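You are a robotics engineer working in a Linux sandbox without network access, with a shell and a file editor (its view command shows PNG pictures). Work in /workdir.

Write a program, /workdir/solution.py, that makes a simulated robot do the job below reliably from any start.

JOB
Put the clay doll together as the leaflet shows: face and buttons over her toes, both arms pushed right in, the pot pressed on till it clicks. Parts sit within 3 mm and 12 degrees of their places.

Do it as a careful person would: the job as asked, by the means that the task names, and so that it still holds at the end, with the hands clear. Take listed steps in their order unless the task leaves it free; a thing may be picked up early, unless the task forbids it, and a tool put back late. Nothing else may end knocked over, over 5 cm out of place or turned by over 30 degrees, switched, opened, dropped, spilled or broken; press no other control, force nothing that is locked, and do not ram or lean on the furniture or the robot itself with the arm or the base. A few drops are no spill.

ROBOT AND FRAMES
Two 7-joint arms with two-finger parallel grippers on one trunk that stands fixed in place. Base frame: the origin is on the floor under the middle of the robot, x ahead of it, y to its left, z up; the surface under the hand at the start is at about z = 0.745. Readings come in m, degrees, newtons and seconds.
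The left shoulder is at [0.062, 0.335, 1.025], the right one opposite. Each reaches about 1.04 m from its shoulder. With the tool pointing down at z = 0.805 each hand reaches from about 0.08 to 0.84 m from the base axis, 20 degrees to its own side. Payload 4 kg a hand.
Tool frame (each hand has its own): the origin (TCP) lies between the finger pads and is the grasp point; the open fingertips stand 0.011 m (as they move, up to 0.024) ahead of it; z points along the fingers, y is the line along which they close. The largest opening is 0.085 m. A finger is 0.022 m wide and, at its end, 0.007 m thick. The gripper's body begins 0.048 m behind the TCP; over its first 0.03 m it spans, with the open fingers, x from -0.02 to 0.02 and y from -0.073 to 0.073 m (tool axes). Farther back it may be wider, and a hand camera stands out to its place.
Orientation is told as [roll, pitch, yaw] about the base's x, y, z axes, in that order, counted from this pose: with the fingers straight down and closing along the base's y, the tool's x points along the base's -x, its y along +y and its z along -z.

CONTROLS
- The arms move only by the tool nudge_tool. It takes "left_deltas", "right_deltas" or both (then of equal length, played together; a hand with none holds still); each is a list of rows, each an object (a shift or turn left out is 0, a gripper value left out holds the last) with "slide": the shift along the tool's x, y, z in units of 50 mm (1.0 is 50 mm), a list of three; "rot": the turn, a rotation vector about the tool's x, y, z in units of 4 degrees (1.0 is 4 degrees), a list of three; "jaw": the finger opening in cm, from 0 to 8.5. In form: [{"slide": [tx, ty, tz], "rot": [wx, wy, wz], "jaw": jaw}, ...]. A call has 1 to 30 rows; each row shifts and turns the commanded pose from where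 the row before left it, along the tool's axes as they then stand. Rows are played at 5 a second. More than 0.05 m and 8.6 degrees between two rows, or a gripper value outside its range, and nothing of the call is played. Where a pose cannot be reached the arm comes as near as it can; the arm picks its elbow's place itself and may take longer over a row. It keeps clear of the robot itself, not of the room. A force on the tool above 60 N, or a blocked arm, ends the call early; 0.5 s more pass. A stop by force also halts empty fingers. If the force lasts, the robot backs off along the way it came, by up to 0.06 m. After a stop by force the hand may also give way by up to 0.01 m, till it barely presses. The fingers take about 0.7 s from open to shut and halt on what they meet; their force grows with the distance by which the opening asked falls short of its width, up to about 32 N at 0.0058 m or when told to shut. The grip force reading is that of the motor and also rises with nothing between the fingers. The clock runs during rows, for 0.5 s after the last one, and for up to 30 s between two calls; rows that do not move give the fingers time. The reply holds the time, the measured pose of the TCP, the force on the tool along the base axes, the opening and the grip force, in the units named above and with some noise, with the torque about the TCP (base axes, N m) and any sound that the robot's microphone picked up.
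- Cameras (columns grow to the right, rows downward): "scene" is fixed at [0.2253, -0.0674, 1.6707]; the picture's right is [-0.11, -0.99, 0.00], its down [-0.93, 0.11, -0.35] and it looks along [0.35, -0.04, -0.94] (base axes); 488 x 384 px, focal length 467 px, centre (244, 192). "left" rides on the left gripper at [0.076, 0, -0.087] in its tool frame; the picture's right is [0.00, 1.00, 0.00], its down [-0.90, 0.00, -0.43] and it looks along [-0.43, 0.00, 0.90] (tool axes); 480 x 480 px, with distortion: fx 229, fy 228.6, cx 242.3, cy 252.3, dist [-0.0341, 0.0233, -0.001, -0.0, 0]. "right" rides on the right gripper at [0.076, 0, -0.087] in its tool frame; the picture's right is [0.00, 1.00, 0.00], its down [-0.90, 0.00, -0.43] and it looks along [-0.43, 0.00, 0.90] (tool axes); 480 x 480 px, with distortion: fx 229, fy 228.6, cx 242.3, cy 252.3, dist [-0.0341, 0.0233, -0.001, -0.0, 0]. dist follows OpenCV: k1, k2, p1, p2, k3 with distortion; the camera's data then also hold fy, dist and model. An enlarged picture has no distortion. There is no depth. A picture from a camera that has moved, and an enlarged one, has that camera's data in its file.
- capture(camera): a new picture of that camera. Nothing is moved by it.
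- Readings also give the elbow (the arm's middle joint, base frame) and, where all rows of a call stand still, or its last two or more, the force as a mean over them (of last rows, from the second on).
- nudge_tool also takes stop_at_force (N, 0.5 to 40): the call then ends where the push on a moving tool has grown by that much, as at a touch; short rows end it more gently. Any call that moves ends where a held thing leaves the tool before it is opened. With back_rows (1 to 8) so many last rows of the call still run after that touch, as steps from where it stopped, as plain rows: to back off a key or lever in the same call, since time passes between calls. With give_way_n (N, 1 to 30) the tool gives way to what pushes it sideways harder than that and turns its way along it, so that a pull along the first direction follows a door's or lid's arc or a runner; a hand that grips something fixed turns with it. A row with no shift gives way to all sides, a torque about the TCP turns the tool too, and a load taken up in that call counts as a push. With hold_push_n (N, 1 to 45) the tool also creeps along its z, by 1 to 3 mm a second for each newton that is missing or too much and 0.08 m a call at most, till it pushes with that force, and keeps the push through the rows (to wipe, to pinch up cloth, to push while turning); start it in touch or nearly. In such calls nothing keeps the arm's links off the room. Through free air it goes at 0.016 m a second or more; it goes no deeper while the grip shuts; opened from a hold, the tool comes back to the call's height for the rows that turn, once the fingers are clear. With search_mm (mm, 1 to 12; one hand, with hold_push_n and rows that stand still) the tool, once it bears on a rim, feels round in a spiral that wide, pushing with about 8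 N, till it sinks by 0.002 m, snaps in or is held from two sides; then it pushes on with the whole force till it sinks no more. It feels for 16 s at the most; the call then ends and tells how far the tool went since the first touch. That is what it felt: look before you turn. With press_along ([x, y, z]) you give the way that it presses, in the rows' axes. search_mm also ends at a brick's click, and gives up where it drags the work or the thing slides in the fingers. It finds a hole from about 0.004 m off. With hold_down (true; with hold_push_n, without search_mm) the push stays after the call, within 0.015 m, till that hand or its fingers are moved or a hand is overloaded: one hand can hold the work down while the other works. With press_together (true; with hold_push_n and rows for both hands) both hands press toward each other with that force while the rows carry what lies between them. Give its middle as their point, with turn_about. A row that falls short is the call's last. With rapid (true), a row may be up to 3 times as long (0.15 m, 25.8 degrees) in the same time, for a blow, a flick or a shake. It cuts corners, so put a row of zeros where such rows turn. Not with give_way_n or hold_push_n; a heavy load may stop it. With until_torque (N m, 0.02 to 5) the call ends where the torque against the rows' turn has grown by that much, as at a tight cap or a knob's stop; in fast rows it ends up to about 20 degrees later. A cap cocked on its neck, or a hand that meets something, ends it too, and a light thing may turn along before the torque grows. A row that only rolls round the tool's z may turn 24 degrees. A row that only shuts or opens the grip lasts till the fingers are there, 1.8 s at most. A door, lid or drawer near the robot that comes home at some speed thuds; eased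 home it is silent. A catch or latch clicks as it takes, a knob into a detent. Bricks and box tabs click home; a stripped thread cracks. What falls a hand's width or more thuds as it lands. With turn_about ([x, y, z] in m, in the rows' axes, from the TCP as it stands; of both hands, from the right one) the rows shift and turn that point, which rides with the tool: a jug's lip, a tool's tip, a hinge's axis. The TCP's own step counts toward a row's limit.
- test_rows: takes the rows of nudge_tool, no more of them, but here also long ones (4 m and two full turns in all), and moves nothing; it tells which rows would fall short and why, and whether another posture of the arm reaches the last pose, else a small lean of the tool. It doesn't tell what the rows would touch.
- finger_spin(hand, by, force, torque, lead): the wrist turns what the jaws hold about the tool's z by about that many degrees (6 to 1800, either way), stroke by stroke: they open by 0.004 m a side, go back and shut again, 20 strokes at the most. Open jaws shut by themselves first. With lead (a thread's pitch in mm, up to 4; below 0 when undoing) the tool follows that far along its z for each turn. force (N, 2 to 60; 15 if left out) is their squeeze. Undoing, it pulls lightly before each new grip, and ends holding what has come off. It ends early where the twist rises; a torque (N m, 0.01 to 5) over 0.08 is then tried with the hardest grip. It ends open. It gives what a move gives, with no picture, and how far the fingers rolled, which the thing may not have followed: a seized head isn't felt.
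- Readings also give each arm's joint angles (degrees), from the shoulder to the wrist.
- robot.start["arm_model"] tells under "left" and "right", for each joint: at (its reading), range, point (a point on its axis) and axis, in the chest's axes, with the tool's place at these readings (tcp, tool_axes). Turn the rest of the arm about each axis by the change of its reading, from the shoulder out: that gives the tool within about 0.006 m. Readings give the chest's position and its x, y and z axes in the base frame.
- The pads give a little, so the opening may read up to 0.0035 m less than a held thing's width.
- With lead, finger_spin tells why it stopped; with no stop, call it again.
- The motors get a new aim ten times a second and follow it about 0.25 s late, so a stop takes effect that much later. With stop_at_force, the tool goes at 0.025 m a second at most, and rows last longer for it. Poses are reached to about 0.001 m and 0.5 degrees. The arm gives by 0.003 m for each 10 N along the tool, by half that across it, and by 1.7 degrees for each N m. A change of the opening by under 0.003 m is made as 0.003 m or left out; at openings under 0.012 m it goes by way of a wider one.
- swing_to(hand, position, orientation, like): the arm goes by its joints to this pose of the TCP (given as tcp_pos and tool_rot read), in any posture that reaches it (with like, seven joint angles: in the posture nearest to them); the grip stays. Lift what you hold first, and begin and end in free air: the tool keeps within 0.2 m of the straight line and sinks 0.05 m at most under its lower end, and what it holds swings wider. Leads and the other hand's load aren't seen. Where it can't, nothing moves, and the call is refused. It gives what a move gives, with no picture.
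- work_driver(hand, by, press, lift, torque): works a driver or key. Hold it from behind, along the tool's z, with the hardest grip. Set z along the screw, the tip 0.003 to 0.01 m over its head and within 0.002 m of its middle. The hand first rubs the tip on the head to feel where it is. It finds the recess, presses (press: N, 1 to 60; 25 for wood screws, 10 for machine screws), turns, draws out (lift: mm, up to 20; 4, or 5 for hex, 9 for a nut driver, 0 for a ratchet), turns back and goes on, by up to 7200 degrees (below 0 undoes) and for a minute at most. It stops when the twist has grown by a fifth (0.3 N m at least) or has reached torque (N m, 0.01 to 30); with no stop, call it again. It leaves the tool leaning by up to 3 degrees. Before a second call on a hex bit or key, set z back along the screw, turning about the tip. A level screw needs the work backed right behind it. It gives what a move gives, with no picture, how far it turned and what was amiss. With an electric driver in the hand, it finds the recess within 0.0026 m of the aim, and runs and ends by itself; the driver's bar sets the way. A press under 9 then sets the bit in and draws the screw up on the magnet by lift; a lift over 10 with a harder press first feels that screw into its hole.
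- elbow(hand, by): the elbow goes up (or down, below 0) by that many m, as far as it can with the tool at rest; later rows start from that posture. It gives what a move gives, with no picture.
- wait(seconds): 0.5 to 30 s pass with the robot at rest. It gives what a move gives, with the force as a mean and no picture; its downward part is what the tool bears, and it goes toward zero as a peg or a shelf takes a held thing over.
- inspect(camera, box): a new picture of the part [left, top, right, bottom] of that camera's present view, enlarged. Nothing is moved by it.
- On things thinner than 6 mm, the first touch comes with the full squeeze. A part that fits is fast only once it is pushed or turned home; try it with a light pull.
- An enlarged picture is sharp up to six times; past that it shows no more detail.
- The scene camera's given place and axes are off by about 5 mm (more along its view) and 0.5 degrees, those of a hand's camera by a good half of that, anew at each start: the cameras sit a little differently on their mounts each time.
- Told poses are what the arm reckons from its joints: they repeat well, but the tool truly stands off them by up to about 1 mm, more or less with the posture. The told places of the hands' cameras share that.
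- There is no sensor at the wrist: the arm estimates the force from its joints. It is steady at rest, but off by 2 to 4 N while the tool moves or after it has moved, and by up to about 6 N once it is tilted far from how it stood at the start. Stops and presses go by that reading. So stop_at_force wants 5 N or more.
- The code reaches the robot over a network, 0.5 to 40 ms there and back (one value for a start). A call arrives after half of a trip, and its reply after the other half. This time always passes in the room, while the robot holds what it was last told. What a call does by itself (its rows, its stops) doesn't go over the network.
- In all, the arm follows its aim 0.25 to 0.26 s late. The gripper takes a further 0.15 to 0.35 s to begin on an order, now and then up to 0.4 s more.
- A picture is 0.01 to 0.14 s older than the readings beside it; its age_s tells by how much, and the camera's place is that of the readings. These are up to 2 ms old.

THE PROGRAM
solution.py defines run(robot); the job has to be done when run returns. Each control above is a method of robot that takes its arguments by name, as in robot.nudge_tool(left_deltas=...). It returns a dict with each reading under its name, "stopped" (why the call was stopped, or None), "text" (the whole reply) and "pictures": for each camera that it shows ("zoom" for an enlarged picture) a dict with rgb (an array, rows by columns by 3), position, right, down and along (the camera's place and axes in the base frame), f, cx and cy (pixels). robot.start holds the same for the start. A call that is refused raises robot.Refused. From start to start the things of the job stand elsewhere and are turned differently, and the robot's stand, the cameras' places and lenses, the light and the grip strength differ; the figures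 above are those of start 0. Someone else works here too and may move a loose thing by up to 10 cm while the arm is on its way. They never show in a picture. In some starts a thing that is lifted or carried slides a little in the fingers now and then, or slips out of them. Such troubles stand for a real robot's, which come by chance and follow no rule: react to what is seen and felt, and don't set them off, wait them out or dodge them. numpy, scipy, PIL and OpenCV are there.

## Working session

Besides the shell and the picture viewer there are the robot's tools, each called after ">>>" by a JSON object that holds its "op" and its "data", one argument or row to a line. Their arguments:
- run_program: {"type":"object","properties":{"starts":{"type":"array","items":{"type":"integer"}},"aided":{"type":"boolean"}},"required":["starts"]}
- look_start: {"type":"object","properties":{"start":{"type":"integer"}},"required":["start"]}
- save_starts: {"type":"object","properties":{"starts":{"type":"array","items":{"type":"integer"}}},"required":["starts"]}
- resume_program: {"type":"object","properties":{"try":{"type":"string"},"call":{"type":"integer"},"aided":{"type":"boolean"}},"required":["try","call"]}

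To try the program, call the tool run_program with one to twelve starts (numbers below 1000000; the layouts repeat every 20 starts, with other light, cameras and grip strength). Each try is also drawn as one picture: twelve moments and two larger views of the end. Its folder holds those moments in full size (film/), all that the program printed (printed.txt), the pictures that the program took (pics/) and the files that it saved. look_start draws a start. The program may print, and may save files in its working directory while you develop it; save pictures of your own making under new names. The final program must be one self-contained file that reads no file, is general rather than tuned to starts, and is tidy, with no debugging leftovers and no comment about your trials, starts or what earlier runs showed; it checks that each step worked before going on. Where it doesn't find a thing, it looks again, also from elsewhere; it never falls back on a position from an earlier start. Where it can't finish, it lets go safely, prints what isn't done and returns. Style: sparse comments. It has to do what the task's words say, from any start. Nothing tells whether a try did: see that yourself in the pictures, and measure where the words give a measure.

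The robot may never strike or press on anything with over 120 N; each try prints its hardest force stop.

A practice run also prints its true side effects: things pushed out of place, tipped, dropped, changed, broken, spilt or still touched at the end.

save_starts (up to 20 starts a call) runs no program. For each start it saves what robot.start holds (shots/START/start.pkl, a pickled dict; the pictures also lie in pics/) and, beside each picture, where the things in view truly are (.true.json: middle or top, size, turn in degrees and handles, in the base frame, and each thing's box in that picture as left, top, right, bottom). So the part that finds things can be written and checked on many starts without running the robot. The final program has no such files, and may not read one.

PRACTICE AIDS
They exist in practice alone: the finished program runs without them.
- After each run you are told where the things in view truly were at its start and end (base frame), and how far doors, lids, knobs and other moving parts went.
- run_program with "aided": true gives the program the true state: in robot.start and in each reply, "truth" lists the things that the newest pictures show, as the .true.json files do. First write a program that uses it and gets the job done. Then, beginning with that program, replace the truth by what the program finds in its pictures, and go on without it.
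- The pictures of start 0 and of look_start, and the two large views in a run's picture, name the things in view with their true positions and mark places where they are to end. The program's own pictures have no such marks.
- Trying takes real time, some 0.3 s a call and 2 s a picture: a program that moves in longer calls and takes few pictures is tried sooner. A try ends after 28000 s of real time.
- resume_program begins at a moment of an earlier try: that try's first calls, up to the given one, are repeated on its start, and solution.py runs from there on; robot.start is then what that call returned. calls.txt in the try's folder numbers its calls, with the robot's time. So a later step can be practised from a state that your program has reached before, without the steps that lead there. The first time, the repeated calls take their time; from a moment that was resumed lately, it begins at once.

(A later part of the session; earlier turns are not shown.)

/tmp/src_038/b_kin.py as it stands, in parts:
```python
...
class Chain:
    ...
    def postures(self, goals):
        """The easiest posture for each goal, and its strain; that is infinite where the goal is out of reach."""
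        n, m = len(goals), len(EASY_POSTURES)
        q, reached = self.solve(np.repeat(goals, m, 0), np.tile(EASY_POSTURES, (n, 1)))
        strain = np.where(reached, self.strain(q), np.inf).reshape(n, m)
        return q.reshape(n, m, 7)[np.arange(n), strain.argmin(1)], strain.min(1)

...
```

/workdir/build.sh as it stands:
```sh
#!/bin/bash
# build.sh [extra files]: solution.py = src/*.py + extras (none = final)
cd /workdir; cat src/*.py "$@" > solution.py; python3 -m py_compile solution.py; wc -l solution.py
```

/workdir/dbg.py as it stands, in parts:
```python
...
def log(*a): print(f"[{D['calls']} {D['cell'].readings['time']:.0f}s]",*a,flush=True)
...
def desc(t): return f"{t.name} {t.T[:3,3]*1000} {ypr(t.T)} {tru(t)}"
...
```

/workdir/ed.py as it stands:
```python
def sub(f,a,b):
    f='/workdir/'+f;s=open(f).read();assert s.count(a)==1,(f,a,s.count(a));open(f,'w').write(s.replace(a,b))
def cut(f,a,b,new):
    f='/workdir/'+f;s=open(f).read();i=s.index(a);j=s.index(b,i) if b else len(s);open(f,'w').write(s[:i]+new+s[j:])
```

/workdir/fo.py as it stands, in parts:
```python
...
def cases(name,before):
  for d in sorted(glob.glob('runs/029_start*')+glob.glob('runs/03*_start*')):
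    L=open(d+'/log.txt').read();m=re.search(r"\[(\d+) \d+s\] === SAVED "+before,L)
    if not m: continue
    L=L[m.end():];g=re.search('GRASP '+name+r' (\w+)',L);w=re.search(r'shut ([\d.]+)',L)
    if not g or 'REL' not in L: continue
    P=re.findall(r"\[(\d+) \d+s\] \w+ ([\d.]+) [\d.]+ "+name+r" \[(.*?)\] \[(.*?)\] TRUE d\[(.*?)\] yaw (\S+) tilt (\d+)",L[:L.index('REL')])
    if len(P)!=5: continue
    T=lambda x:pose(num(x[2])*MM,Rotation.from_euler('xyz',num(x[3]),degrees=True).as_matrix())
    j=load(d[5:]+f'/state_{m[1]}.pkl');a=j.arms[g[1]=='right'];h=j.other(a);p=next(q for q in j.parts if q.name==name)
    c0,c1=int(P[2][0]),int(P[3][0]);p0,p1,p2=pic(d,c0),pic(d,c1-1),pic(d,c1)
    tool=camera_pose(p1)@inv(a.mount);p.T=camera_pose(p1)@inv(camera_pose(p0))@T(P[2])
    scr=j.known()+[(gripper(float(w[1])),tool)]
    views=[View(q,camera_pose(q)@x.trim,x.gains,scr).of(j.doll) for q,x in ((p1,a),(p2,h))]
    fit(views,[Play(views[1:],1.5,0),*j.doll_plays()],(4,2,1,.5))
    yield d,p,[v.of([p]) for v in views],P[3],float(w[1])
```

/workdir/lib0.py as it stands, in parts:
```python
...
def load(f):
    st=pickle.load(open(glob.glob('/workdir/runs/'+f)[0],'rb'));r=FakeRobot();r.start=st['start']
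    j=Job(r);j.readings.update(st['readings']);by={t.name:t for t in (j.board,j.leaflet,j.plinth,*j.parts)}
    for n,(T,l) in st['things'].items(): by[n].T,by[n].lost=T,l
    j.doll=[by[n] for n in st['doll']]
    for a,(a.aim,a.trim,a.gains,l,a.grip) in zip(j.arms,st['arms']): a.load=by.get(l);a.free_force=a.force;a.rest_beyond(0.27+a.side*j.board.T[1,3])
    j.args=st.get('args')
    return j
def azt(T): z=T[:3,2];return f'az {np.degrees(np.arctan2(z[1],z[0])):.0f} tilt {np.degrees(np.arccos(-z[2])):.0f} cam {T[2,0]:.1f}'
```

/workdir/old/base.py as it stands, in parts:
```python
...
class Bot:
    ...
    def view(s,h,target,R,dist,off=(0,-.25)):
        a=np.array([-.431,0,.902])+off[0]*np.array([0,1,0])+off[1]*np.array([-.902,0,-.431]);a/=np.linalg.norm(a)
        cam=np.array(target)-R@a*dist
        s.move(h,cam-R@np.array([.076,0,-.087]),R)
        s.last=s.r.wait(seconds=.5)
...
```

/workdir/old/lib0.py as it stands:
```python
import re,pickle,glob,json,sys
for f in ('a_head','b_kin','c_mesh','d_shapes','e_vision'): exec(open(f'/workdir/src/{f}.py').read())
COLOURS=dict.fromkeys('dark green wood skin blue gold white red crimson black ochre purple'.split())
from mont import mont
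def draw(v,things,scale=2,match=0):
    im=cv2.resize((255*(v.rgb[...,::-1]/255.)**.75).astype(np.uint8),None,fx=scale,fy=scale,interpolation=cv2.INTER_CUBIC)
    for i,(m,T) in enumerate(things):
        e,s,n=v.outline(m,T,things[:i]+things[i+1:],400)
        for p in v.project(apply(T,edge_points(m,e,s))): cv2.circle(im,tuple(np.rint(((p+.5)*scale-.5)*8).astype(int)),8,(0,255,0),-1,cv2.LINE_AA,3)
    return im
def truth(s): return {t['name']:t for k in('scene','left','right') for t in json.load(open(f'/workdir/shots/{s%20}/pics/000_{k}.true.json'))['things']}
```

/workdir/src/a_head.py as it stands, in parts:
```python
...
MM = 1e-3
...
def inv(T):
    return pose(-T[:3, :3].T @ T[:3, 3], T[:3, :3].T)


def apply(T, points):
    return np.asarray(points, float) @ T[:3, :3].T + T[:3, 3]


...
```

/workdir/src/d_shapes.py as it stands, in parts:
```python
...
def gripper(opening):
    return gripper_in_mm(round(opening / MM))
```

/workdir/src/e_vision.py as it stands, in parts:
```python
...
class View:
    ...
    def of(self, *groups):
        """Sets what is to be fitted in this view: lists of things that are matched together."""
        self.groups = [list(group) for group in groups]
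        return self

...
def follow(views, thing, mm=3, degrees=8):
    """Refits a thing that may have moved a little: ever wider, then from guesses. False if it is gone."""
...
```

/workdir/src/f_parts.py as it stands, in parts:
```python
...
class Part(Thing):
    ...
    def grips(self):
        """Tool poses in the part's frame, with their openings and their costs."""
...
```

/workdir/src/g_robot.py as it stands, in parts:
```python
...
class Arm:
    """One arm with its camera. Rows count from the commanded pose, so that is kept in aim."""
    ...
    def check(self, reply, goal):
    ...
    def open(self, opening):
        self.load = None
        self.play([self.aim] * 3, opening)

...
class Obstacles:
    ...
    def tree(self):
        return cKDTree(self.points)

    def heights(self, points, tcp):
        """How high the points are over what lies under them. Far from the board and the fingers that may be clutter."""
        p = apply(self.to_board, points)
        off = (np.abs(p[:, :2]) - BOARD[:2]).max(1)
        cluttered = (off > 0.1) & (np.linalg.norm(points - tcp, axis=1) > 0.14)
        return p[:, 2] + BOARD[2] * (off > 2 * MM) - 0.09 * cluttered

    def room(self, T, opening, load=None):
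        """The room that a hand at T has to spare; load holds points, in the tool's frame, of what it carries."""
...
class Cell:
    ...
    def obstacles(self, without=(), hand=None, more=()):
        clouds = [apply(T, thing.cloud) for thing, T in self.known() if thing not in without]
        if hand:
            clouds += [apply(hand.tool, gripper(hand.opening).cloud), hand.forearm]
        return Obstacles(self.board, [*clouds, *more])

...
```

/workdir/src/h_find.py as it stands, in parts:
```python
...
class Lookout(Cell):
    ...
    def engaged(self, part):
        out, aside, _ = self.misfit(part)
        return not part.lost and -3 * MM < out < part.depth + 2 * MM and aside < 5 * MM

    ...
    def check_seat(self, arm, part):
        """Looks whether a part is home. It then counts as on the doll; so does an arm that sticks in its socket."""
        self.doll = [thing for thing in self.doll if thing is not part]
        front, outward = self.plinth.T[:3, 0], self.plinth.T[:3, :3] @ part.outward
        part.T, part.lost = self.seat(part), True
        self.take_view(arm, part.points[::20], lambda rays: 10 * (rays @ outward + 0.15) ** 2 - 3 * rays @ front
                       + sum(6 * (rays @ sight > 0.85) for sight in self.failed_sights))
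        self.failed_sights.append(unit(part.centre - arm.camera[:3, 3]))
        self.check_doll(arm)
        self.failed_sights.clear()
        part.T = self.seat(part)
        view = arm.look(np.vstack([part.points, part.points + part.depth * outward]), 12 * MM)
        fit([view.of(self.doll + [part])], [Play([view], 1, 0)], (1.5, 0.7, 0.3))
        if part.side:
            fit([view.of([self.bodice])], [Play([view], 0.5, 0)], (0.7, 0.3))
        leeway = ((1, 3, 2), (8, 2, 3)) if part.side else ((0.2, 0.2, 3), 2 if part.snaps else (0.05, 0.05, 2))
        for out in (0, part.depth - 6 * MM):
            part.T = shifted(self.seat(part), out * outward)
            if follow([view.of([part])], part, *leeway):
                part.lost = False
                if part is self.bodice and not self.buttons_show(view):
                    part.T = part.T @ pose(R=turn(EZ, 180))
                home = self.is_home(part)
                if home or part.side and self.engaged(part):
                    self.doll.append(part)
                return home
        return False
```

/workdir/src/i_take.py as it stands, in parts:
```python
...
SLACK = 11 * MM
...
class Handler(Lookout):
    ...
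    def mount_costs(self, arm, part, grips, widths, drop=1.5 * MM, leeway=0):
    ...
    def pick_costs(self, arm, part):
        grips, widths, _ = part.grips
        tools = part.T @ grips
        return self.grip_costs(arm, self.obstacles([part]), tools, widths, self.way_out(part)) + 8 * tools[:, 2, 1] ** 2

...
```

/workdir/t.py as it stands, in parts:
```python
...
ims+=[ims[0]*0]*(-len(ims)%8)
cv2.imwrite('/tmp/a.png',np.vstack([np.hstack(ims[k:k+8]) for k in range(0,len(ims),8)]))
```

```bash
cd /workdir && cat > exp.py <<'EOF'

_play0=Arm.play;X={}
def _dropplay(a,poses,jaw=None):
    if not X:
        X['rng']=r=np.random.default_rng(int(abs(a.lens['position'][0])*1e6+abs(a.lens['f'])*1e3))
        X['todo']={'skirt',*r.choice([p.name for p in a.cell.parts[1:]],2,replace=False)};log('WILL DROP',X['todo'])
    f=sys._getframe(1)
    if a.load and a.load.name in X['todo'] and f.f_code.co_name=='travel' and X['rng'].random()<.6:
        X['todo'].remove(a.load.name);k=X['rng'].integers(1,len(poses)+1);p=a.load
        _play0(a,poses[:k]);log('DROP',desc(p));a.load=None
        _play0(a,[a.aim]*5,a.opening+.012);_play0(a,[a.aim]*6,0);a.load=p
        a.check({'stopped':'left the tool'},a.aim)
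    _play0(a,poses,jaw)
Arm.play=_dropplay
EOF
cp exp.py drop.py; ./build.sh dbg.py drop.py
```

```text
2275 solution.py
```

>>> {"op": "run_program", "data": {
  "starts": [1,4,7,10,12,16,17,19],
  "aided": true
}}

```text
start 1: the program ran to its end; ended at 700 s after 413 calls; force stops 0; side effects: dl skirt on the floor; picture: runs/047_start1/film.png
truly, at the start (base frame, m): doll skirt middle [0.628, 0.09, 0.788], turned -90.0 degrees; doll belt middle [0.523, 0.17, 0.767], turned -90.0 degrees; doll bodice middle [0.628, 0.17, 0.779], turned -90.0 degrees; doll necklace middle [0.523, 0.09, 0.766], turned -90.0 degrees; doll head middle [0.727, 0.021, 0.761], turned -47.0 degrees; head pad middle [0.523, -0.24, 0.766], turned -90.0 degrees; raised arm middle [0.628, -0.214, 0.83], turned -90.0 degrees; lowered arm middle [0.62, -0.253, 0.789], turned -90.0 degrees; doll pot middle [0.647, -0.138, 0.767], turned -77.0 degrees; doll plinth middle [0.578, -0.035, 0.835], turned -90.0 degrees; doll board middle [0.578, -0.035, 0.778], turned -90.0 degrees; orange t-shirt middle [0.721, 0.405, 0.777], its own corners (two of the hem, then the upper outer ends) [[0.642, 0.4, 0.746], [0.714, 0.408, 0.746], [0.77, 0.306, 0.746], [0.666, 0.482, 0.746]], the middle of its top edge [0.805, 0.382, 0.75], 20% lying open; doll leaflet middle [0.855, -0.049, 0.878], turned -92.0 degrees
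truly, at the end (base frame, m): doll belt middle [0.523, 0.17, 0.767], turned -90.0 degrees; doll bodice middle [0.628, 0.17, 0.779], turned -90.0 degrees; doll necklace middle [0.523, 0.09, 0.766], turned -90.0 degrees; doll head middle [0.727, 0.021, 0.761], turned -47.0 degrees; head pad middle [0.523, -0.24, 0.766], turned -90.0 degrees; raised arm middle [0.628, -0.214, 0.83], turned -90.0 degrees; lowered arm middle [0.62, -0.253, 0.789], turned -90.0 degrees; doll pot middle [0.647, -0.138, 0.767], turned -77.0 degrees; doll plinth middle [0.579, -0.04, 0.835], turned -90.0 degrees; orange t-shirt middle [0.721, 0.405, 0.777], its own corners (two of the hem, then the upper outer ends) [[0.642, 0.4, 0.746], [0.714, 0.408, 0.746], [0.77, 0.306, 0.746], [0.666, 0.482, 0.746]], the middle of its top edge [0.805, 0.382, 0.75], 20% lying open; doll board middle [0.578, -0.035, 0.778], turned -90.0 degrees
the skirt slipped out of the fingers. | the skirt is nowhere to be seen. | the skirt is nowhere to be seen. | the skirt is nowhere to be seen. | the skirt is nowhere to be seen. | the skirt is nowhere to be seen. | the skirt is nowhere to be seen. | the skirt is nowhere to be seen. | the skirt is nowhere to be seen. | the skirt is nowhere to be seen. | the skirt is nowhere to be seen. | Not done: skirt, belt, bodice, necklace, head, pad, pot, raised arm, l 713s cpu 81s 342MB

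start 4: the program ran to its end; ended at 606 s after 357 calls; force stops 0; side effects: none; picture: runs/047_start4/film.png
truly, at the start (base frame, m): doll skirt middle [0.578, 0.09, 0.788], turned -90.0 degrees; doll belt middle [0.473, 0.17, 0.767], turned -90.0 degrees; doll bodice middle [0.578, 0.17, 0.779], turned -90.0 degrees; doll necklace middle [0.473, 0.09, 0.766], turned -90.0 degrees; doll head middle [0.635, -0.11, 0.772], turned 95.0 degrees; head pad middle [0.473, -0.24, 0.766], turned -90.0 degrees; raised arm middle [0.578, -0.214, 0.83], turned -90.0 degrees; lowered arm middle [0.57, -0.253, 0.789], turned -90.0 degrees; doll pot middle [0.514, -0.132, 0.767], turned -101.0 degrees; doll plinth middle [0.528, -0.035, 0.835], turned -90.0 degrees; orange t-shirt middle [0.671, 0.404, 0.777], its own corners (two of the hem, then the upper outer ends) [[0.592, 0.4, 0.746], [0.664, 0.408, 0.746], [0.72, 0.306, 0.746], [0.616, 0.481, 0.746]], the middle of its top edge [0.755, 0.382, 0.75], 20% lying open; doll board middle [0.528, -0.035, 0.778], turned -90.0 degrees; doll leaflet middle [0.801, 0.031, 0.878], turned -95.0 degrees
truly, at the end (base frame, m): doll skirt middle [0.528, -0.035, 0.794], turned -90.0 degrees; doll belt middle [0.528, -0.035, 0.823], turned -90.0 degrees; doll bodice middle [0.528, -0.035, 0.843], turned -89.0 degrees; doll necklace middle [0.498, 0.07, 0.758], turned -90.0 degrees; doll head middle [0.635, -0.11, 0.772], turned 95.0 degrees; head pad middle [0.473, -0.24, 0.766], turned -90.0 degrees; raised arm middle [0.578, -0.214, 0.83], turned -90.0 degrees; lowered arm middle [0.57, -0.253, 0.789], turned -90.0 degrees; doll pot middle [0.514, -0.132, 0.767], turned -101.0 degrees; orange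 t-shirt middle [0.671, 0.404, 0.777], its own corners (two of the hem, then the upper outer ends) [[0.592, 0.4, 0.746], [0.664, 0.408, 0.746], [0.72, 0.306, 0.746], [0.616, 0.481, 0.746]], the middle of its top edge [0.755, 0.382, 0.75], 20% lying open; doll plinth middle [0.528, -0.035, 0.835], turned -90.0 degrees; doll board middle [0.528, -0.035, 0.778], turned -90.0 degrees
slipped out of the fingers. | there is no way to take the necklace. | there is no way to take the necklace. | there is no way to take the necklace. | there is no way to take the necklace. | there is no way to take the necklace. | there is no way to take the necklace. | there is no way to take the necklace. | there is no way to take the necklace. | there is no way to take the necklace. | there is no way to take the necklace. | Not done: necklace, head, pad, pot, raised arm, lowered arm (there is  806s cpu 142s 355MB

start 7: the program ran to its end; ended at 1756 s after 987 calls; force stops 0; side effects: none; picture: runs/047_start7/film.png
truly, at the start (base frame, m): doll skirt middle [0.528, 0.04, 0.788], turned -90.0 degrees; doll belt middle [0.423, 0.12, 0.767], turned -90.0 degrees; doll bodice middle [0.528, 0.12, 0.779], turned -90.0 degrees; doll necklace middle [0.423, 0.04, 0.766], turned -90.0 degrees; doll head middle [0.619, -0.228, 0.762], turned -156.0 degrees; head pad middle [0.423, -0.29, 0.766], turned -90.0 degrees; raised arm middle [0.528, -0.264, 0.83], turned -90.0 degrees; lowered arm middle [0.52, -0.303, 0.789], turned -90.0 degrees; doll pot middle [0.638, -0.13, 0.759], turned -94.0 degrees; orange t-shirt middle [0.621, 0.355, 0.777], its own corners (two of the hem, then the upper outer ends) [[0.542, 0.35, 0.746], [0.614, 0.358, 0.746], [0.67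, 0.256, 0.746], [0.566, 0.432, 0.746]], the middle of its top edge [0.705, 0.332, 0.75], 20% lying open; doll plinth middle [0.478, -0.085, 0.835], turned -90.0 degrees; doll board middle [0.478, -0.085, 0.778], turned -90.0 degrees; doll leaflet middle [0.746, -0.087, 0.878], turned -90.0 degrees
truly, at the end (base frame, m): doll skirt middle [0.481, -0.085, 0.794], turned 91.0 degrees; doll belt middle [0.48, -0.085, 0.823], turned -89.0 degrees; doll bodice middle [0.48, -0.085, 0.843], turned -89.0 degrees; doll necklace middle [0.48, -0.085, 0.862], turned -89.0 degrees; doll head middle [0.485, -0.085, 0.883], turned -89.0 degrees; head pad middle [0.48, -0.085, 0.903], turned -89.0 degrees; raised arm middle [0.481, -0.062, 0.876], turned -91.0 degrees; lowered arm middle [0.472, -0.106, 0.834], turned -93.0 degrees; doll pot middle [0.48, -0.085, 0.92], turned -43.0 degrees; orange t-shirt middle [0.621, 0.355, 0.777], its own corners (two of the hem, then the upper outer ends) [[0.542, 0.35, 0.746], [0.614, 0.358, 0.746], [0.67, 0.256, 0.746], [0.566, 0.432, 0.746]], the middle of its top edge [0.705, 0.332, 0.75], 20% lying open; doll plinth middle [0.48, -0.085, 0.835], turned -89.0 degrees; doll board middle [0.478, -0.085, 0.778], turned -90.0 degrees; doll leaflet middle [0.746, -0.087, 0.878], turned -90.0 degrees
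the skirt slipped out of the fingers. | the lowered arm slipped out of the fingers. | The doll is together. 2571s cpu 264s 351MB

start 10: the program ran to its end; ended at 1436 s after 820 calls; force stops 0; side effects: none; picture: runs/047_start10/film.png
truly, at the start (base frame, m): doll skirt middle [0.678, 0.09, 0.788], turned -90.0 degrees; doll belt middle [0.573, 0.17, 0.767], turned -90.0 degrees; doll bodice middle [0.678, 0.17, 0.779], turned -90.0 degrees; doll necklace middle [0.573, 0.09, 0.766], turned -90.0 degrees; doll head middle [0.723, -0.033, 0.772], turned 175.0 degrees; head pad middle [0.573, -0.24, 0.766], turned -90.0 degrees; raised arm middle [0.678, -0.214, 0.83], turned -90.0 degrees; lowered arm middle [0.67, -0.253, 0.789], turned -90.0 degrees; doll pot middle [0.767, -0.185, 0.76], turned 93.0 degrees; doll plinth middle [0.628, -0.035, 0.835], turned -90.0 degrees; doll board middle [0.628, -0.035, 0.778], turned -90.0 degrees
truly, at the end (base frame, m): doll skirt middle [0.627, -0.035, 0.794], turned -90.0 degrees; doll belt middle [0.627, -0.035, 0.823], turned -90.0 degrees; doll bodice middle [0.628, -0.035, 0.843], turned -90.0 degrees; doll necklace middle [0.627, -0.035, 0.862], turned -90.0 degrees; doll head middle [0.633, -0.035, 0.883], turned -90.0 degrees; raised arm middle [0.715, -0.173, 0.761], turned -48.0 degrees; lowered arm middle [0.67, -0.253, 0.789], turned -90.0 degrees; doll pot middle [0.628, -0.035, 0.92], turned 83.0 degrees; doll plinth middle [0.628, -0.035, 0.835], turned -90.0 degrees; doll board middle [0.628, -0.035, 0.778], turned -90.0 degrees; orange t-shirt middle [0.771, 0.405, 0.777], its own corners (two of the hem, then the upper outer ends) [[0.692, 0.4, 0.746], [0.764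, 0.408, 0.746], [0.82, 0.306, 0.746], [0.716, 0.482, 0.746]], the middle of its top edge [0.855, 0.382, 0.75], 20% lying open
ingers. | there is no way to take the raised arm. | there is no way to take the raised arm. | there is no way to take the raised arm. | there is no way to take the raised arm. | there is no way to take the raised arm. | there is no way to take the raised arm. | there is no way to take the raised arm. | there is no way to take the raised arm. | there is no way to take the raised arm. | there is no way to take the raised arm. | Not done: raised arm, lowered arm (there is no way to take the raised  1963s cpu 333s 359MB

start 12: the program ran to its end; ended at 1650 s after 936 calls; force stops 0; side effects: none; picture: runs/047_start12/film.png
truly, at the start (base frame, m): doll skirt middle [0.628, 0.04, 0.788], turned -90.0 degrees; doll belt middle [0.523, 0.12, 0.767], turned -90.0 degrees; doll bodice middle [0.628, 0.12, 0.779], turned -90.0 degrees; doll necklace middle [0.523, 0.04, 0.766], turned -90.0 degrees; doll head middle [0.666, -0.023, 0.772], turned 99.0 degrees; head pad middle [0.523, -0.29, 0.766], turned -90.0 degrees; raised arm middle [0.628, -0.264, 0.83], turned -90.0 degrees; lowered arm middle [0.62, -0.303, 0.789], turned -90.0 degrees; doll pot middle [0.629, -0.218, 0.767], turned 105.0 degrees; doll plinth middle [0.578, -0.085, 0.835], turned -90.0 degrees; doll board middle [0.578, -0.085, 0.778], turned -90.0 degrees; orange t-shirt middle [0.721, 0.355, 0.777], its own corners (two of the hem, then the upper outer ends) [[0.642, 0.35, 0.746], [0.714, 0.358, 0.746], [0.77, 0.256, 0.746], [0.666, 0.432, 0.746]], the middle of its top edge [0.805, 0.332, 0.75], 20% lying open; doll leaflet middle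 [0.854, -0.143, 0.878], turned -88.0 degrees
truly, at the end (base frame, m): doll skirt middle [0.578, -0.086, 0.794], turned 0.0 degrees; doll belt middle [0.578, -0.086, 0.823], turned -92.0 degrees; doll bodice middle [0.578, -0.086, 0.843], turned -91.0 degrees; doll necklace middle [0.578, -0.086, 0.862], turned -91.0 degrees; doll head middle [0.583, -0.087, 0.883], turned -91.0 degrees; raised arm middle [0.579, -0.064, 0.877], turned -94.0 degrees; lowered arm middle [0.569, -0.108, 0.835], turned -91.0 degrees; doll pot middle [0.578, -0.086, 0.92], turned -63.0 degrees; orange t-shirt middle [0.721, 0.355, 0.777], its own corners (two of the hem, then the upper outer ends) [[0.642, 0.35, 0.746], [0.714, 0.358, 0.746], [0.77, 0.256, 0.746], [0.666, 0.432, 0.746]], the middle of its top edge [0.805, 0.332, 0.75], 20% lying open; doll plinth middle [0.578, -0.086, 0.835], turned -90.0 degrees; doll board middle [0.578, -0.085, 0.778], turned -90.0 degrees
the skirt slipped out of the fingers. | the bodice slipped out of the fingers. | the pot slipped out of the fingers. | The doll is together. 2374s cpu 255s 375MB

start 16: the program ran to its end; ended at 1688 s after 962 calls; force stops 0; side effects: none; picture: runs/047_start16/film.png
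truly, at the start (base frame, m): doll skirt middle [0.528, -0.01, 0.788], turned -90.0 degrees; doll belt middle [0.423, 0.07, 0.767], turned -90.0 degrees; doll bodice middle [0.528, 0.07, 0.779], turned -90.0 degrees; doll necklace middle [0.423, -0.01, 0.766], turned -90.0 degrees; doll head middle [0.444, -0.268, 0.773], turned -127.0 degrees; head pad middle [0.423, -0.34, 0.766], turned -90.0 degrees; raised arm middle [0.528, -0.314, 0.83], turned -90.0 degrees; lowered arm middle [0.52, -0.353, 0.789], turned -90.0 degrees; doll pot middle [0.592, -0.244, 0.767], turned -46.0 degrees; doll plinth middle [0.478, -0.135, 0.835], turned -90.0 degrees; doll board middle [0.478, -0.135, 0.778], turned -90.0 degrees; doll leaflet middle [0.749, -0.099, 0.878], turned -96.0 degrees; orange t-shirt middle [0.621, 0.305, 0.777], its own corners (two of the hem, then the upper outer ends) [[0.542, 0.3, 0.746], [0.614, 0.308, 0.746], [0.67, 0.206, 0.746], [0.566, 0.382, 0.746]], the middle of its top edge [0.705, 0.282, 0.75], 20% lying open
truly, at the end (base frame, m): doll skirt middle [0.481, -0.135, 0.794], turned 91.0 degrees; doll belt middle [0.48, -0.135, 0.823], turned -179.0 degrees; doll bodice middle [0.48, -0.135, 0.843], turned -90.0 degrees; doll necklace middle [0.48, -0.135, 0.862], turned -90.0 degrees; doll head middle [0.485, -0.135, 0.883], turned -90.0 degrees; head pad middle [0.48, -0.135, 0.903], turned -90.0 degrees; raised arm middle [0.482, -0.112, 0.877], turned -94.0 degrees; lowered arm middle [0.472, -0.157, 0.834], turned -90.0 degrees; doll pot middle [0.48, -0.135, 0.92], turned 33.0 degrees; orange t-shirt middle [0.621, 0.305, 0.777], its own corners (two of the hem, then the upper outer ends) [[0.542, 0.3, 0.746], [0.614, 0.308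, 0.746], [0.67, 0.206, 0.746], [0.566, 0.382, 0.746]], the middle of its top edge [0.705, 0.282, 0.75], 20% lying open; doll plinth middle [0.48, -0.135, 0.835], turned -88.0 degrees; doll board middle [0.478, -0.135, 0.778], turned -90.0 degrees
the skirt slipped out of the fingers. | the belt slipped out of the fingers. | the necklace slipped out of the fingers. | The doll is together. 2463s cpu 263s 353MB

start 17: the program ran to its end; ended at 560 s after 327 calls; force stops 0; side effects: none; picture: runs/047_start17/film.png
truly, at the start (base frame, m): doll skirt middle [0.678, 0.09, 0.788], turned -90.0 degrees; doll belt middle [0.573, 0.17, 0.767], turned -90.0 degrees; doll bodice middle [0.678, 0.17, 0.779], turned -90.0 degrees; doll necklace middle [0.573, 0.09, 0.766], turned -90.0 degrees; doll head middle [0.378, 0.167, 0.761], turned 3.0 degrees; head pad middle [0.573, -0.24, 0.766], turned -90.0 degrees; raised arm middle [0.678, -0.214, 0.83], turned -90.0 degrees; lowered arm middle [0.67, -0.253, 0.789], turned -90.0 degrees; doll pot middle [0.726, -0.094, 0.767], turned -173.0 degrees; doll plinth middle [0.628, -0.035, 0.835], turned -90.0 degrees; doll board middle [0.628, -0.035, 0.778], turned -90.0 degrees; orange t-shirt middle [0.771, 0.404, 0.777], its own corners (two of the hem, then the upper outer ends) [[0.692, 0.4, 0.746], [0.764, 0.408, 0.746], [0.82, 0.306, 0.746], [0.716, 0.481, 0.746]], the middle of its top edge [0.855, 0.382, 0.75], 20% lying open; doll leaflet middle [0.891, -0.101, 0.878], turned -92.0 degrees
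truly, at the end (base frame, m): doll skirt middle [0.629, -0.035, 0.794], turned -89.0 degrees; doll belt middle [0.629, -0.035, 0.823], turned -89.0 degrees; doll bodice middle [0.628, -0.035, 0.843], turned -88.0 degrees; doll necklace middle [0.584, 0.077, 0.762], turned -98.0 degrees; doll head middle [0.378, 0.167, 0.761], turned 3.0 degrees; head pad middle [0.573, -0.24, 0.766], turned -90.0 degrees; raised arm middle [0.678, -0.214, 0.83], turned -90.0 degrees; lowered arm middle [0.67, -0.253, 0.789], turned -90.0 degrees; doll pot middle [0.726, -0.094, 0.767], turned -173.0 degrees; doll plinth middle [0.629, -0.035, 0.835], turned -89.0 degrees; doll board middle [0.628, -0.035, 0.778], turned -90.0 degrees; orange t-shirt middle [0.771, 0.404, 0.777], its own corners (two of the hem, then the upper outer ends) [[0.692, 0.4, 0.746], [0.764, 0.408, 0.746], [0.82, 0.306, 0.746], [0.716, 0.481, 0.746]], the middle of its top edge [0.855, 0.382, 0.75], 20% lying open
slipped out of the fingers. | there is no way to take the necklace. | there is no way to take the necklace. | there is no way to take the necklace. | there is no way to take the necklace. | there is no way to take the necklace. | there is no way to take the necklace. | there is no way to take the necklace. | there is no way to take the necklace. | there is no way to take the necklace. | there is no way to take the necklace. | Not done: necklace, head, pad, pot, raised arm, lowered arm (there is  764s cpu 138s 352MB

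start 19: the program ran to its end; ended at 1539 s after 905 calls; force stops 0; side effects: none; picture: runs/047_start19/film.png
truly, at the start (base frame, m): doll skirt middle [0.528, 0.09, 0.788], turned -90.0 degrees; doll belt middle [0.423, 0.17, 0.767], turned -90.0 degrees; doll bodice middle [0.528, 0.17, 0.779], turned -90.0 degrees; doll necklace middle [0.423, 0.09, 0.766], turned -90.0 degrees; doll head middle [0.28, -0.148, 0.76], turned -6.0 degrees; head pad middle [0.423, -0.24, 0.766], turned -90.0 degrees; raised arm middle [0.528, -0.214, 0.83], turned -90.0 degrees; lowered arm middle [0.52, -0.253, 0.789], turned -90.0 degrees; doll pot middle [0.586, -0.133, 0.767], turned 77.0 degrees; doll plinth middle [0.478, -0.035, 0.835], turned -90.0 degrees; doll board middle [0.478, -0.035, 0.778], turned -90.0 degrees; orange t-shirt middle [0.621, 0.405, 0.777], its own corners (two of the hem, then the upper outer ends) [[0.542, 0.4, 0.746], [0.614, 0.408, 0.746], [0.67, 0.306, 0.746], [0.566, 0.482, 0.746]], the middle of its top edge [0.705, 0.382, 0.75], 20% lying open; doll leaflet middle [0.743, 0.031, 0.878], turned -92.0 degrees
truly, at the end (base frame, m): doll skirt middle [0.478, -0.033, 0.794], turned -89.0 degrees; doll belt middle [0.478, -0.033, 0.823], turned -89.0 degrees; doll bodice middle [0.478, -0.033, 0.843], turned -89.0 degrees; doll necklace middle [0.478, -0.033, 0.862], turned 91.0 degrees; doll head middle [0.482, -0.033, 0.883], turned -89.0 degrees; head pad middle [0.477, -0.033, 0.903], turned -91.0 degrees; raised arm middle [0.479, -0.009, 0.876], turned -91.0 degrees; lowered arm middle [0.469, -0.055, 0.835], turned -93.0 degrees; doll pot middle [0.477, -0.033, 0.92], turned 156.0 degrees; orange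 t-shirt middle [0.621, 0.405, 0.777], its own corners (two of the hem, then the upper outer ends) [[0.542, 0.4, 0.746], [0.614, 0.408, 0.746], [0.67, 0.306, 0.746], [0.566, 0.482, 0.746]], the middle of its top edge [0.705, 0.382, 0.75], 20% lying open; doll plinth middle [0.477, -0.033, 0.835], turned -91.0 degrees; doll board middle [0.478, -0.035, 0.778], turned -90.0 degrees; doll leaflet middle [0.743, 0.031, 0.878], turned -92.0 degrees
the necklace slipped out of the fingers. | the pot slipped out of the fingers. | The doll is together. 2300s cpu 256s 362MB
```

```bash
cd /workdir; for s in 1 4 7 10 12 16 17 19; do grep -h " DROP [a-z]" runs/047_start$s/log.txt | sed -E 's/ +/ /g; s/\[ /[/g; s/.*DROP //; s/\] \[.*//; s/\.[0-9]*//g' | tr '\n' ';'; echo; done; cat > t3.py <<'EOF'
exec(open('fo.py').read())
ims=[]
for s,n in ((4,'necklace'),(17,'necklace'),(10,'raised arm')):
    d=f'runs/047_start{s}';L=open(d+'/log.txt').read();m=re.search(r'\[(\d+) \d+s\] TROUBLE in \w+ : there is no way to take',L)
    print(s,m[1],re.sub(' +',' ',re.findall(r'present.*'+n+'.*',L[:m.start()])[-1]))
    j=load(f'{d[5:]}/state_{m[1]}.pkl');p=next(q for q in j.parts if q.name==n)
    c={a:j.pick_costs(a,p) for a in j.arms};print([np.isfinite(x).sum() for x in c.values()],j.obstacles().heights(p.points,p.centre).min()*1000,j.obstacles([p]).tree.query(p.points)[0].min()*1000,[np.isfinite(j.mount_costs(a,p,*p.grips[:2])).sum() for a in j.arms])
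    ims.append(cv2.imread(sorted(glob.glob(f'{d}/d{int(m[1]):04d}*'))[-1]))
cv2.imwrite('/tmp/a.png',cv2.resize(np.hstack([np.vstack([i[:,:480],i[:,480:]]) for i in ims]),None,fx=.6,fy=.6,interpolation=cv2.INTER_AREA))
EOF
./py t3.py
```

```text
skirt [567 26 885;
belt [514 109 835;necklace [497 69 817;
skirt [513 17 826;lowered arm [527 -324 819;
skirt [516 23 803;raised arm [678 -205 829;
skirt [538 -45 925;bodice [624 87 816;pot [627 -217 893;
skirt [513 -31 820 ;belt [487 -98 926;necklace [490 -88 900;
necklace [583 80 804;
necklace [453 59 834;pot [501 58 959;
4 356 present 0.74 0.00 necklace [527.03 -36.82 850.39] [ 0.04 0.03 -2.3 ] TRUE d[ 29.03 -106.82 95.89] yaw 0.0 tilt 0
[np.int64(0), np.int64(0)] 95.81551462998983 0.14765653752520827 [np.int64(852), np.int64(820)]
17 326 present 0.73 0.01 necklace [628.79 -34.56 851.53] [0.03 0.03 4.99] TRUE d[ 44.79 -111.56 93.03] yaw -8.0 tilt 26
[np.int64(0), np.int64(0)] 98.53663223411534 0.0773563901326428 [np.int64(558), np.int64(796)]
10 818 present 0.63 0.79 raised arm [ 698.87 -195.92 765.1 ] [-98.49 76.02 -57.65] TRUE d[ 0.51 -0.84 1.68] yaw 42.0 tilt 92
[np.int64(0), np.int64(0)] 1.9300855700374875 16.976253494172575 [np.int64(576), np.int64(44)]Traceback (most recent call last):
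  File "/workdir/t3.py", line 9, in <module>
    cv2.imwrite('/tmp/a.png',cv2.resize(np.hstack([np.vstack([i[:,:480],i[:,480:]]) for i in ims]),None,fx=.6,fy=.6,interpolation=cv2.INTER_AREA))
                                                   ~~~~~~~~~^^^^^^^^^^^^^^^^^^^^^^^
    return _nx.concatenate(arrs, 0, dtype=dtype, casting=casting)
           ~~~~~~~~~~~~~~~^^^^^^^^^^^^^^^^^^^^^^^^^^^^^^^^^^^^^^^
ValueError: all the input array dimensions except for the concatenation axis must match exactly, but along dimension 1, the array at index 0 has size 480 and the array at index 1 has size 0
```

View /tmp/a.png

```text
The path /tmp/a.png does not exist. Please provide a valid path.
```

```bash
cd /workdir && cat > e.py <<'EOF'
exec(open('ed.py').read())
sub('src/h_find.py','''            if follow([view.of([part])], part, *leeway):
                part.lost = False
''','''            part.lost = not follow([view.of([part])], part, *leeway)
            if self.engaged(part):
''')
sub('src/h_find.py','''                if home or part.side and self.engaged(part):
                    self.doll.append(part)
                return home
        return False''','''                if home or part.side:
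                    self.doll.append(part)
                return home
        part.lost = True
        return False''')
EOF
python3 e.py; cat > t3.py <<'EOF'
exec(open('fo.py').read())
j=load('047_start10/state_818.pkl');p=j.parts[-2];G,W,_=p.grips;T=p.T@G;ob=j.obstacles([p]);print(len(G),j.leaflet.T[:3,3],j.board.T[:3,3])
ks=np.flatnonzero(T[:,2,2]<-.3);R=[]
for k in ks:
    r=[]
    for w in(W[k],W[k]+SLACK):
        h=gripper(w);c=h.mesh.vertices
        r+=[(ob.heights(apply(T[k],c),T[k][:3,3])-.3*MM+.05*np.minimum(c[:,2],0)).min(),h.room(apply(inv(T[k]),ob.points))]
    R.append(r)
R=np.array(R)*1000;print((R>0).sum(0))
for i in np.argsort(-R.min(1))[:8]: k=ks[i];print(R[i],azt(T[k]),f'{T[k][2,1]:.2f}',W[k],[a.chain.postures(T[k][None])[1] for a in j.arms])
print([(apply(p.T,np.array(c)*MM)[2]*1000-755).round(1) for c,*_ in p.pinches[::6]+p.pinches[-1:]])
EOF
./py t3.py
```

```text
5040 [0.81 0.04 0.74] [ 0.63 -0.03  0.75]
[  0 313   0 296]
[-0.61 25.   -1.76 25.  ] az -66 tilt 14 cam -0.0 -0.25 0.01 [array([inf]), array([4.01])]
[-0.61 25.   -1.76 25.  ] az -66 tilt 14 cam 0.0 0.25 0.01 [array([inf]), array([0.01])]
[-0.93 19.4  -2.08 18.57] az -66 tilt 14 cam 0.0 0.25 0.01 [array([inf]), array([0.])]
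[-0.93 19.4  -2.08 18.57] az -66 tilt 14 cam -0.0 -0.25 0.01 [array([inf]), array([3.99])]
[-1.15 -0.35 -2.18 -1.48] az 46 tilt 32 cam -0.5 -0.22 0.01 [array([inf]), array([0.34])]
[-1.15 -0.35 -2.18 -1.48] az 46 tilt 32 cam 0.5 0.22 0.01 [array([inf]), array([0.58])]
[-1.07 24.17 -2.23 24.31] az -36 tilt 16 cam -0.1 -0.25 0.01 [array([inf]), array([2.85])]
[-1.07 24.17 -2.23 24.31] az -36 tilt 16 cam 0.1 0.25 0.01 [array([inf]), array([0.])]
[np.float64(8.7), np.float64(6.3), np.float64(5.7), np.float64(5.8), np.float64(5.8)]
```

```bash
cd /workdir && wc -l src/*.py && cat build.sh
```

```text
    95 src/a_head.py
    76 src/b_kin.py
   129 src/c_mesh.py
   155 src/d_shapes.py
   357 src/e_vision.py
   104 src/f_parts.py
   309 src/g_robot.py
   304 src/h_find.py
   241 src/i_take.py
   377 src/j_fit.py
  2147 total
#!/bin/bash
# build.sh [extra files]: solution.py = src/*.py + extras (none = final)
cd /workdir; cat src/*.py "$@" > solution.py; python3 -m py_compile solution.py; wc -l solution.py
```

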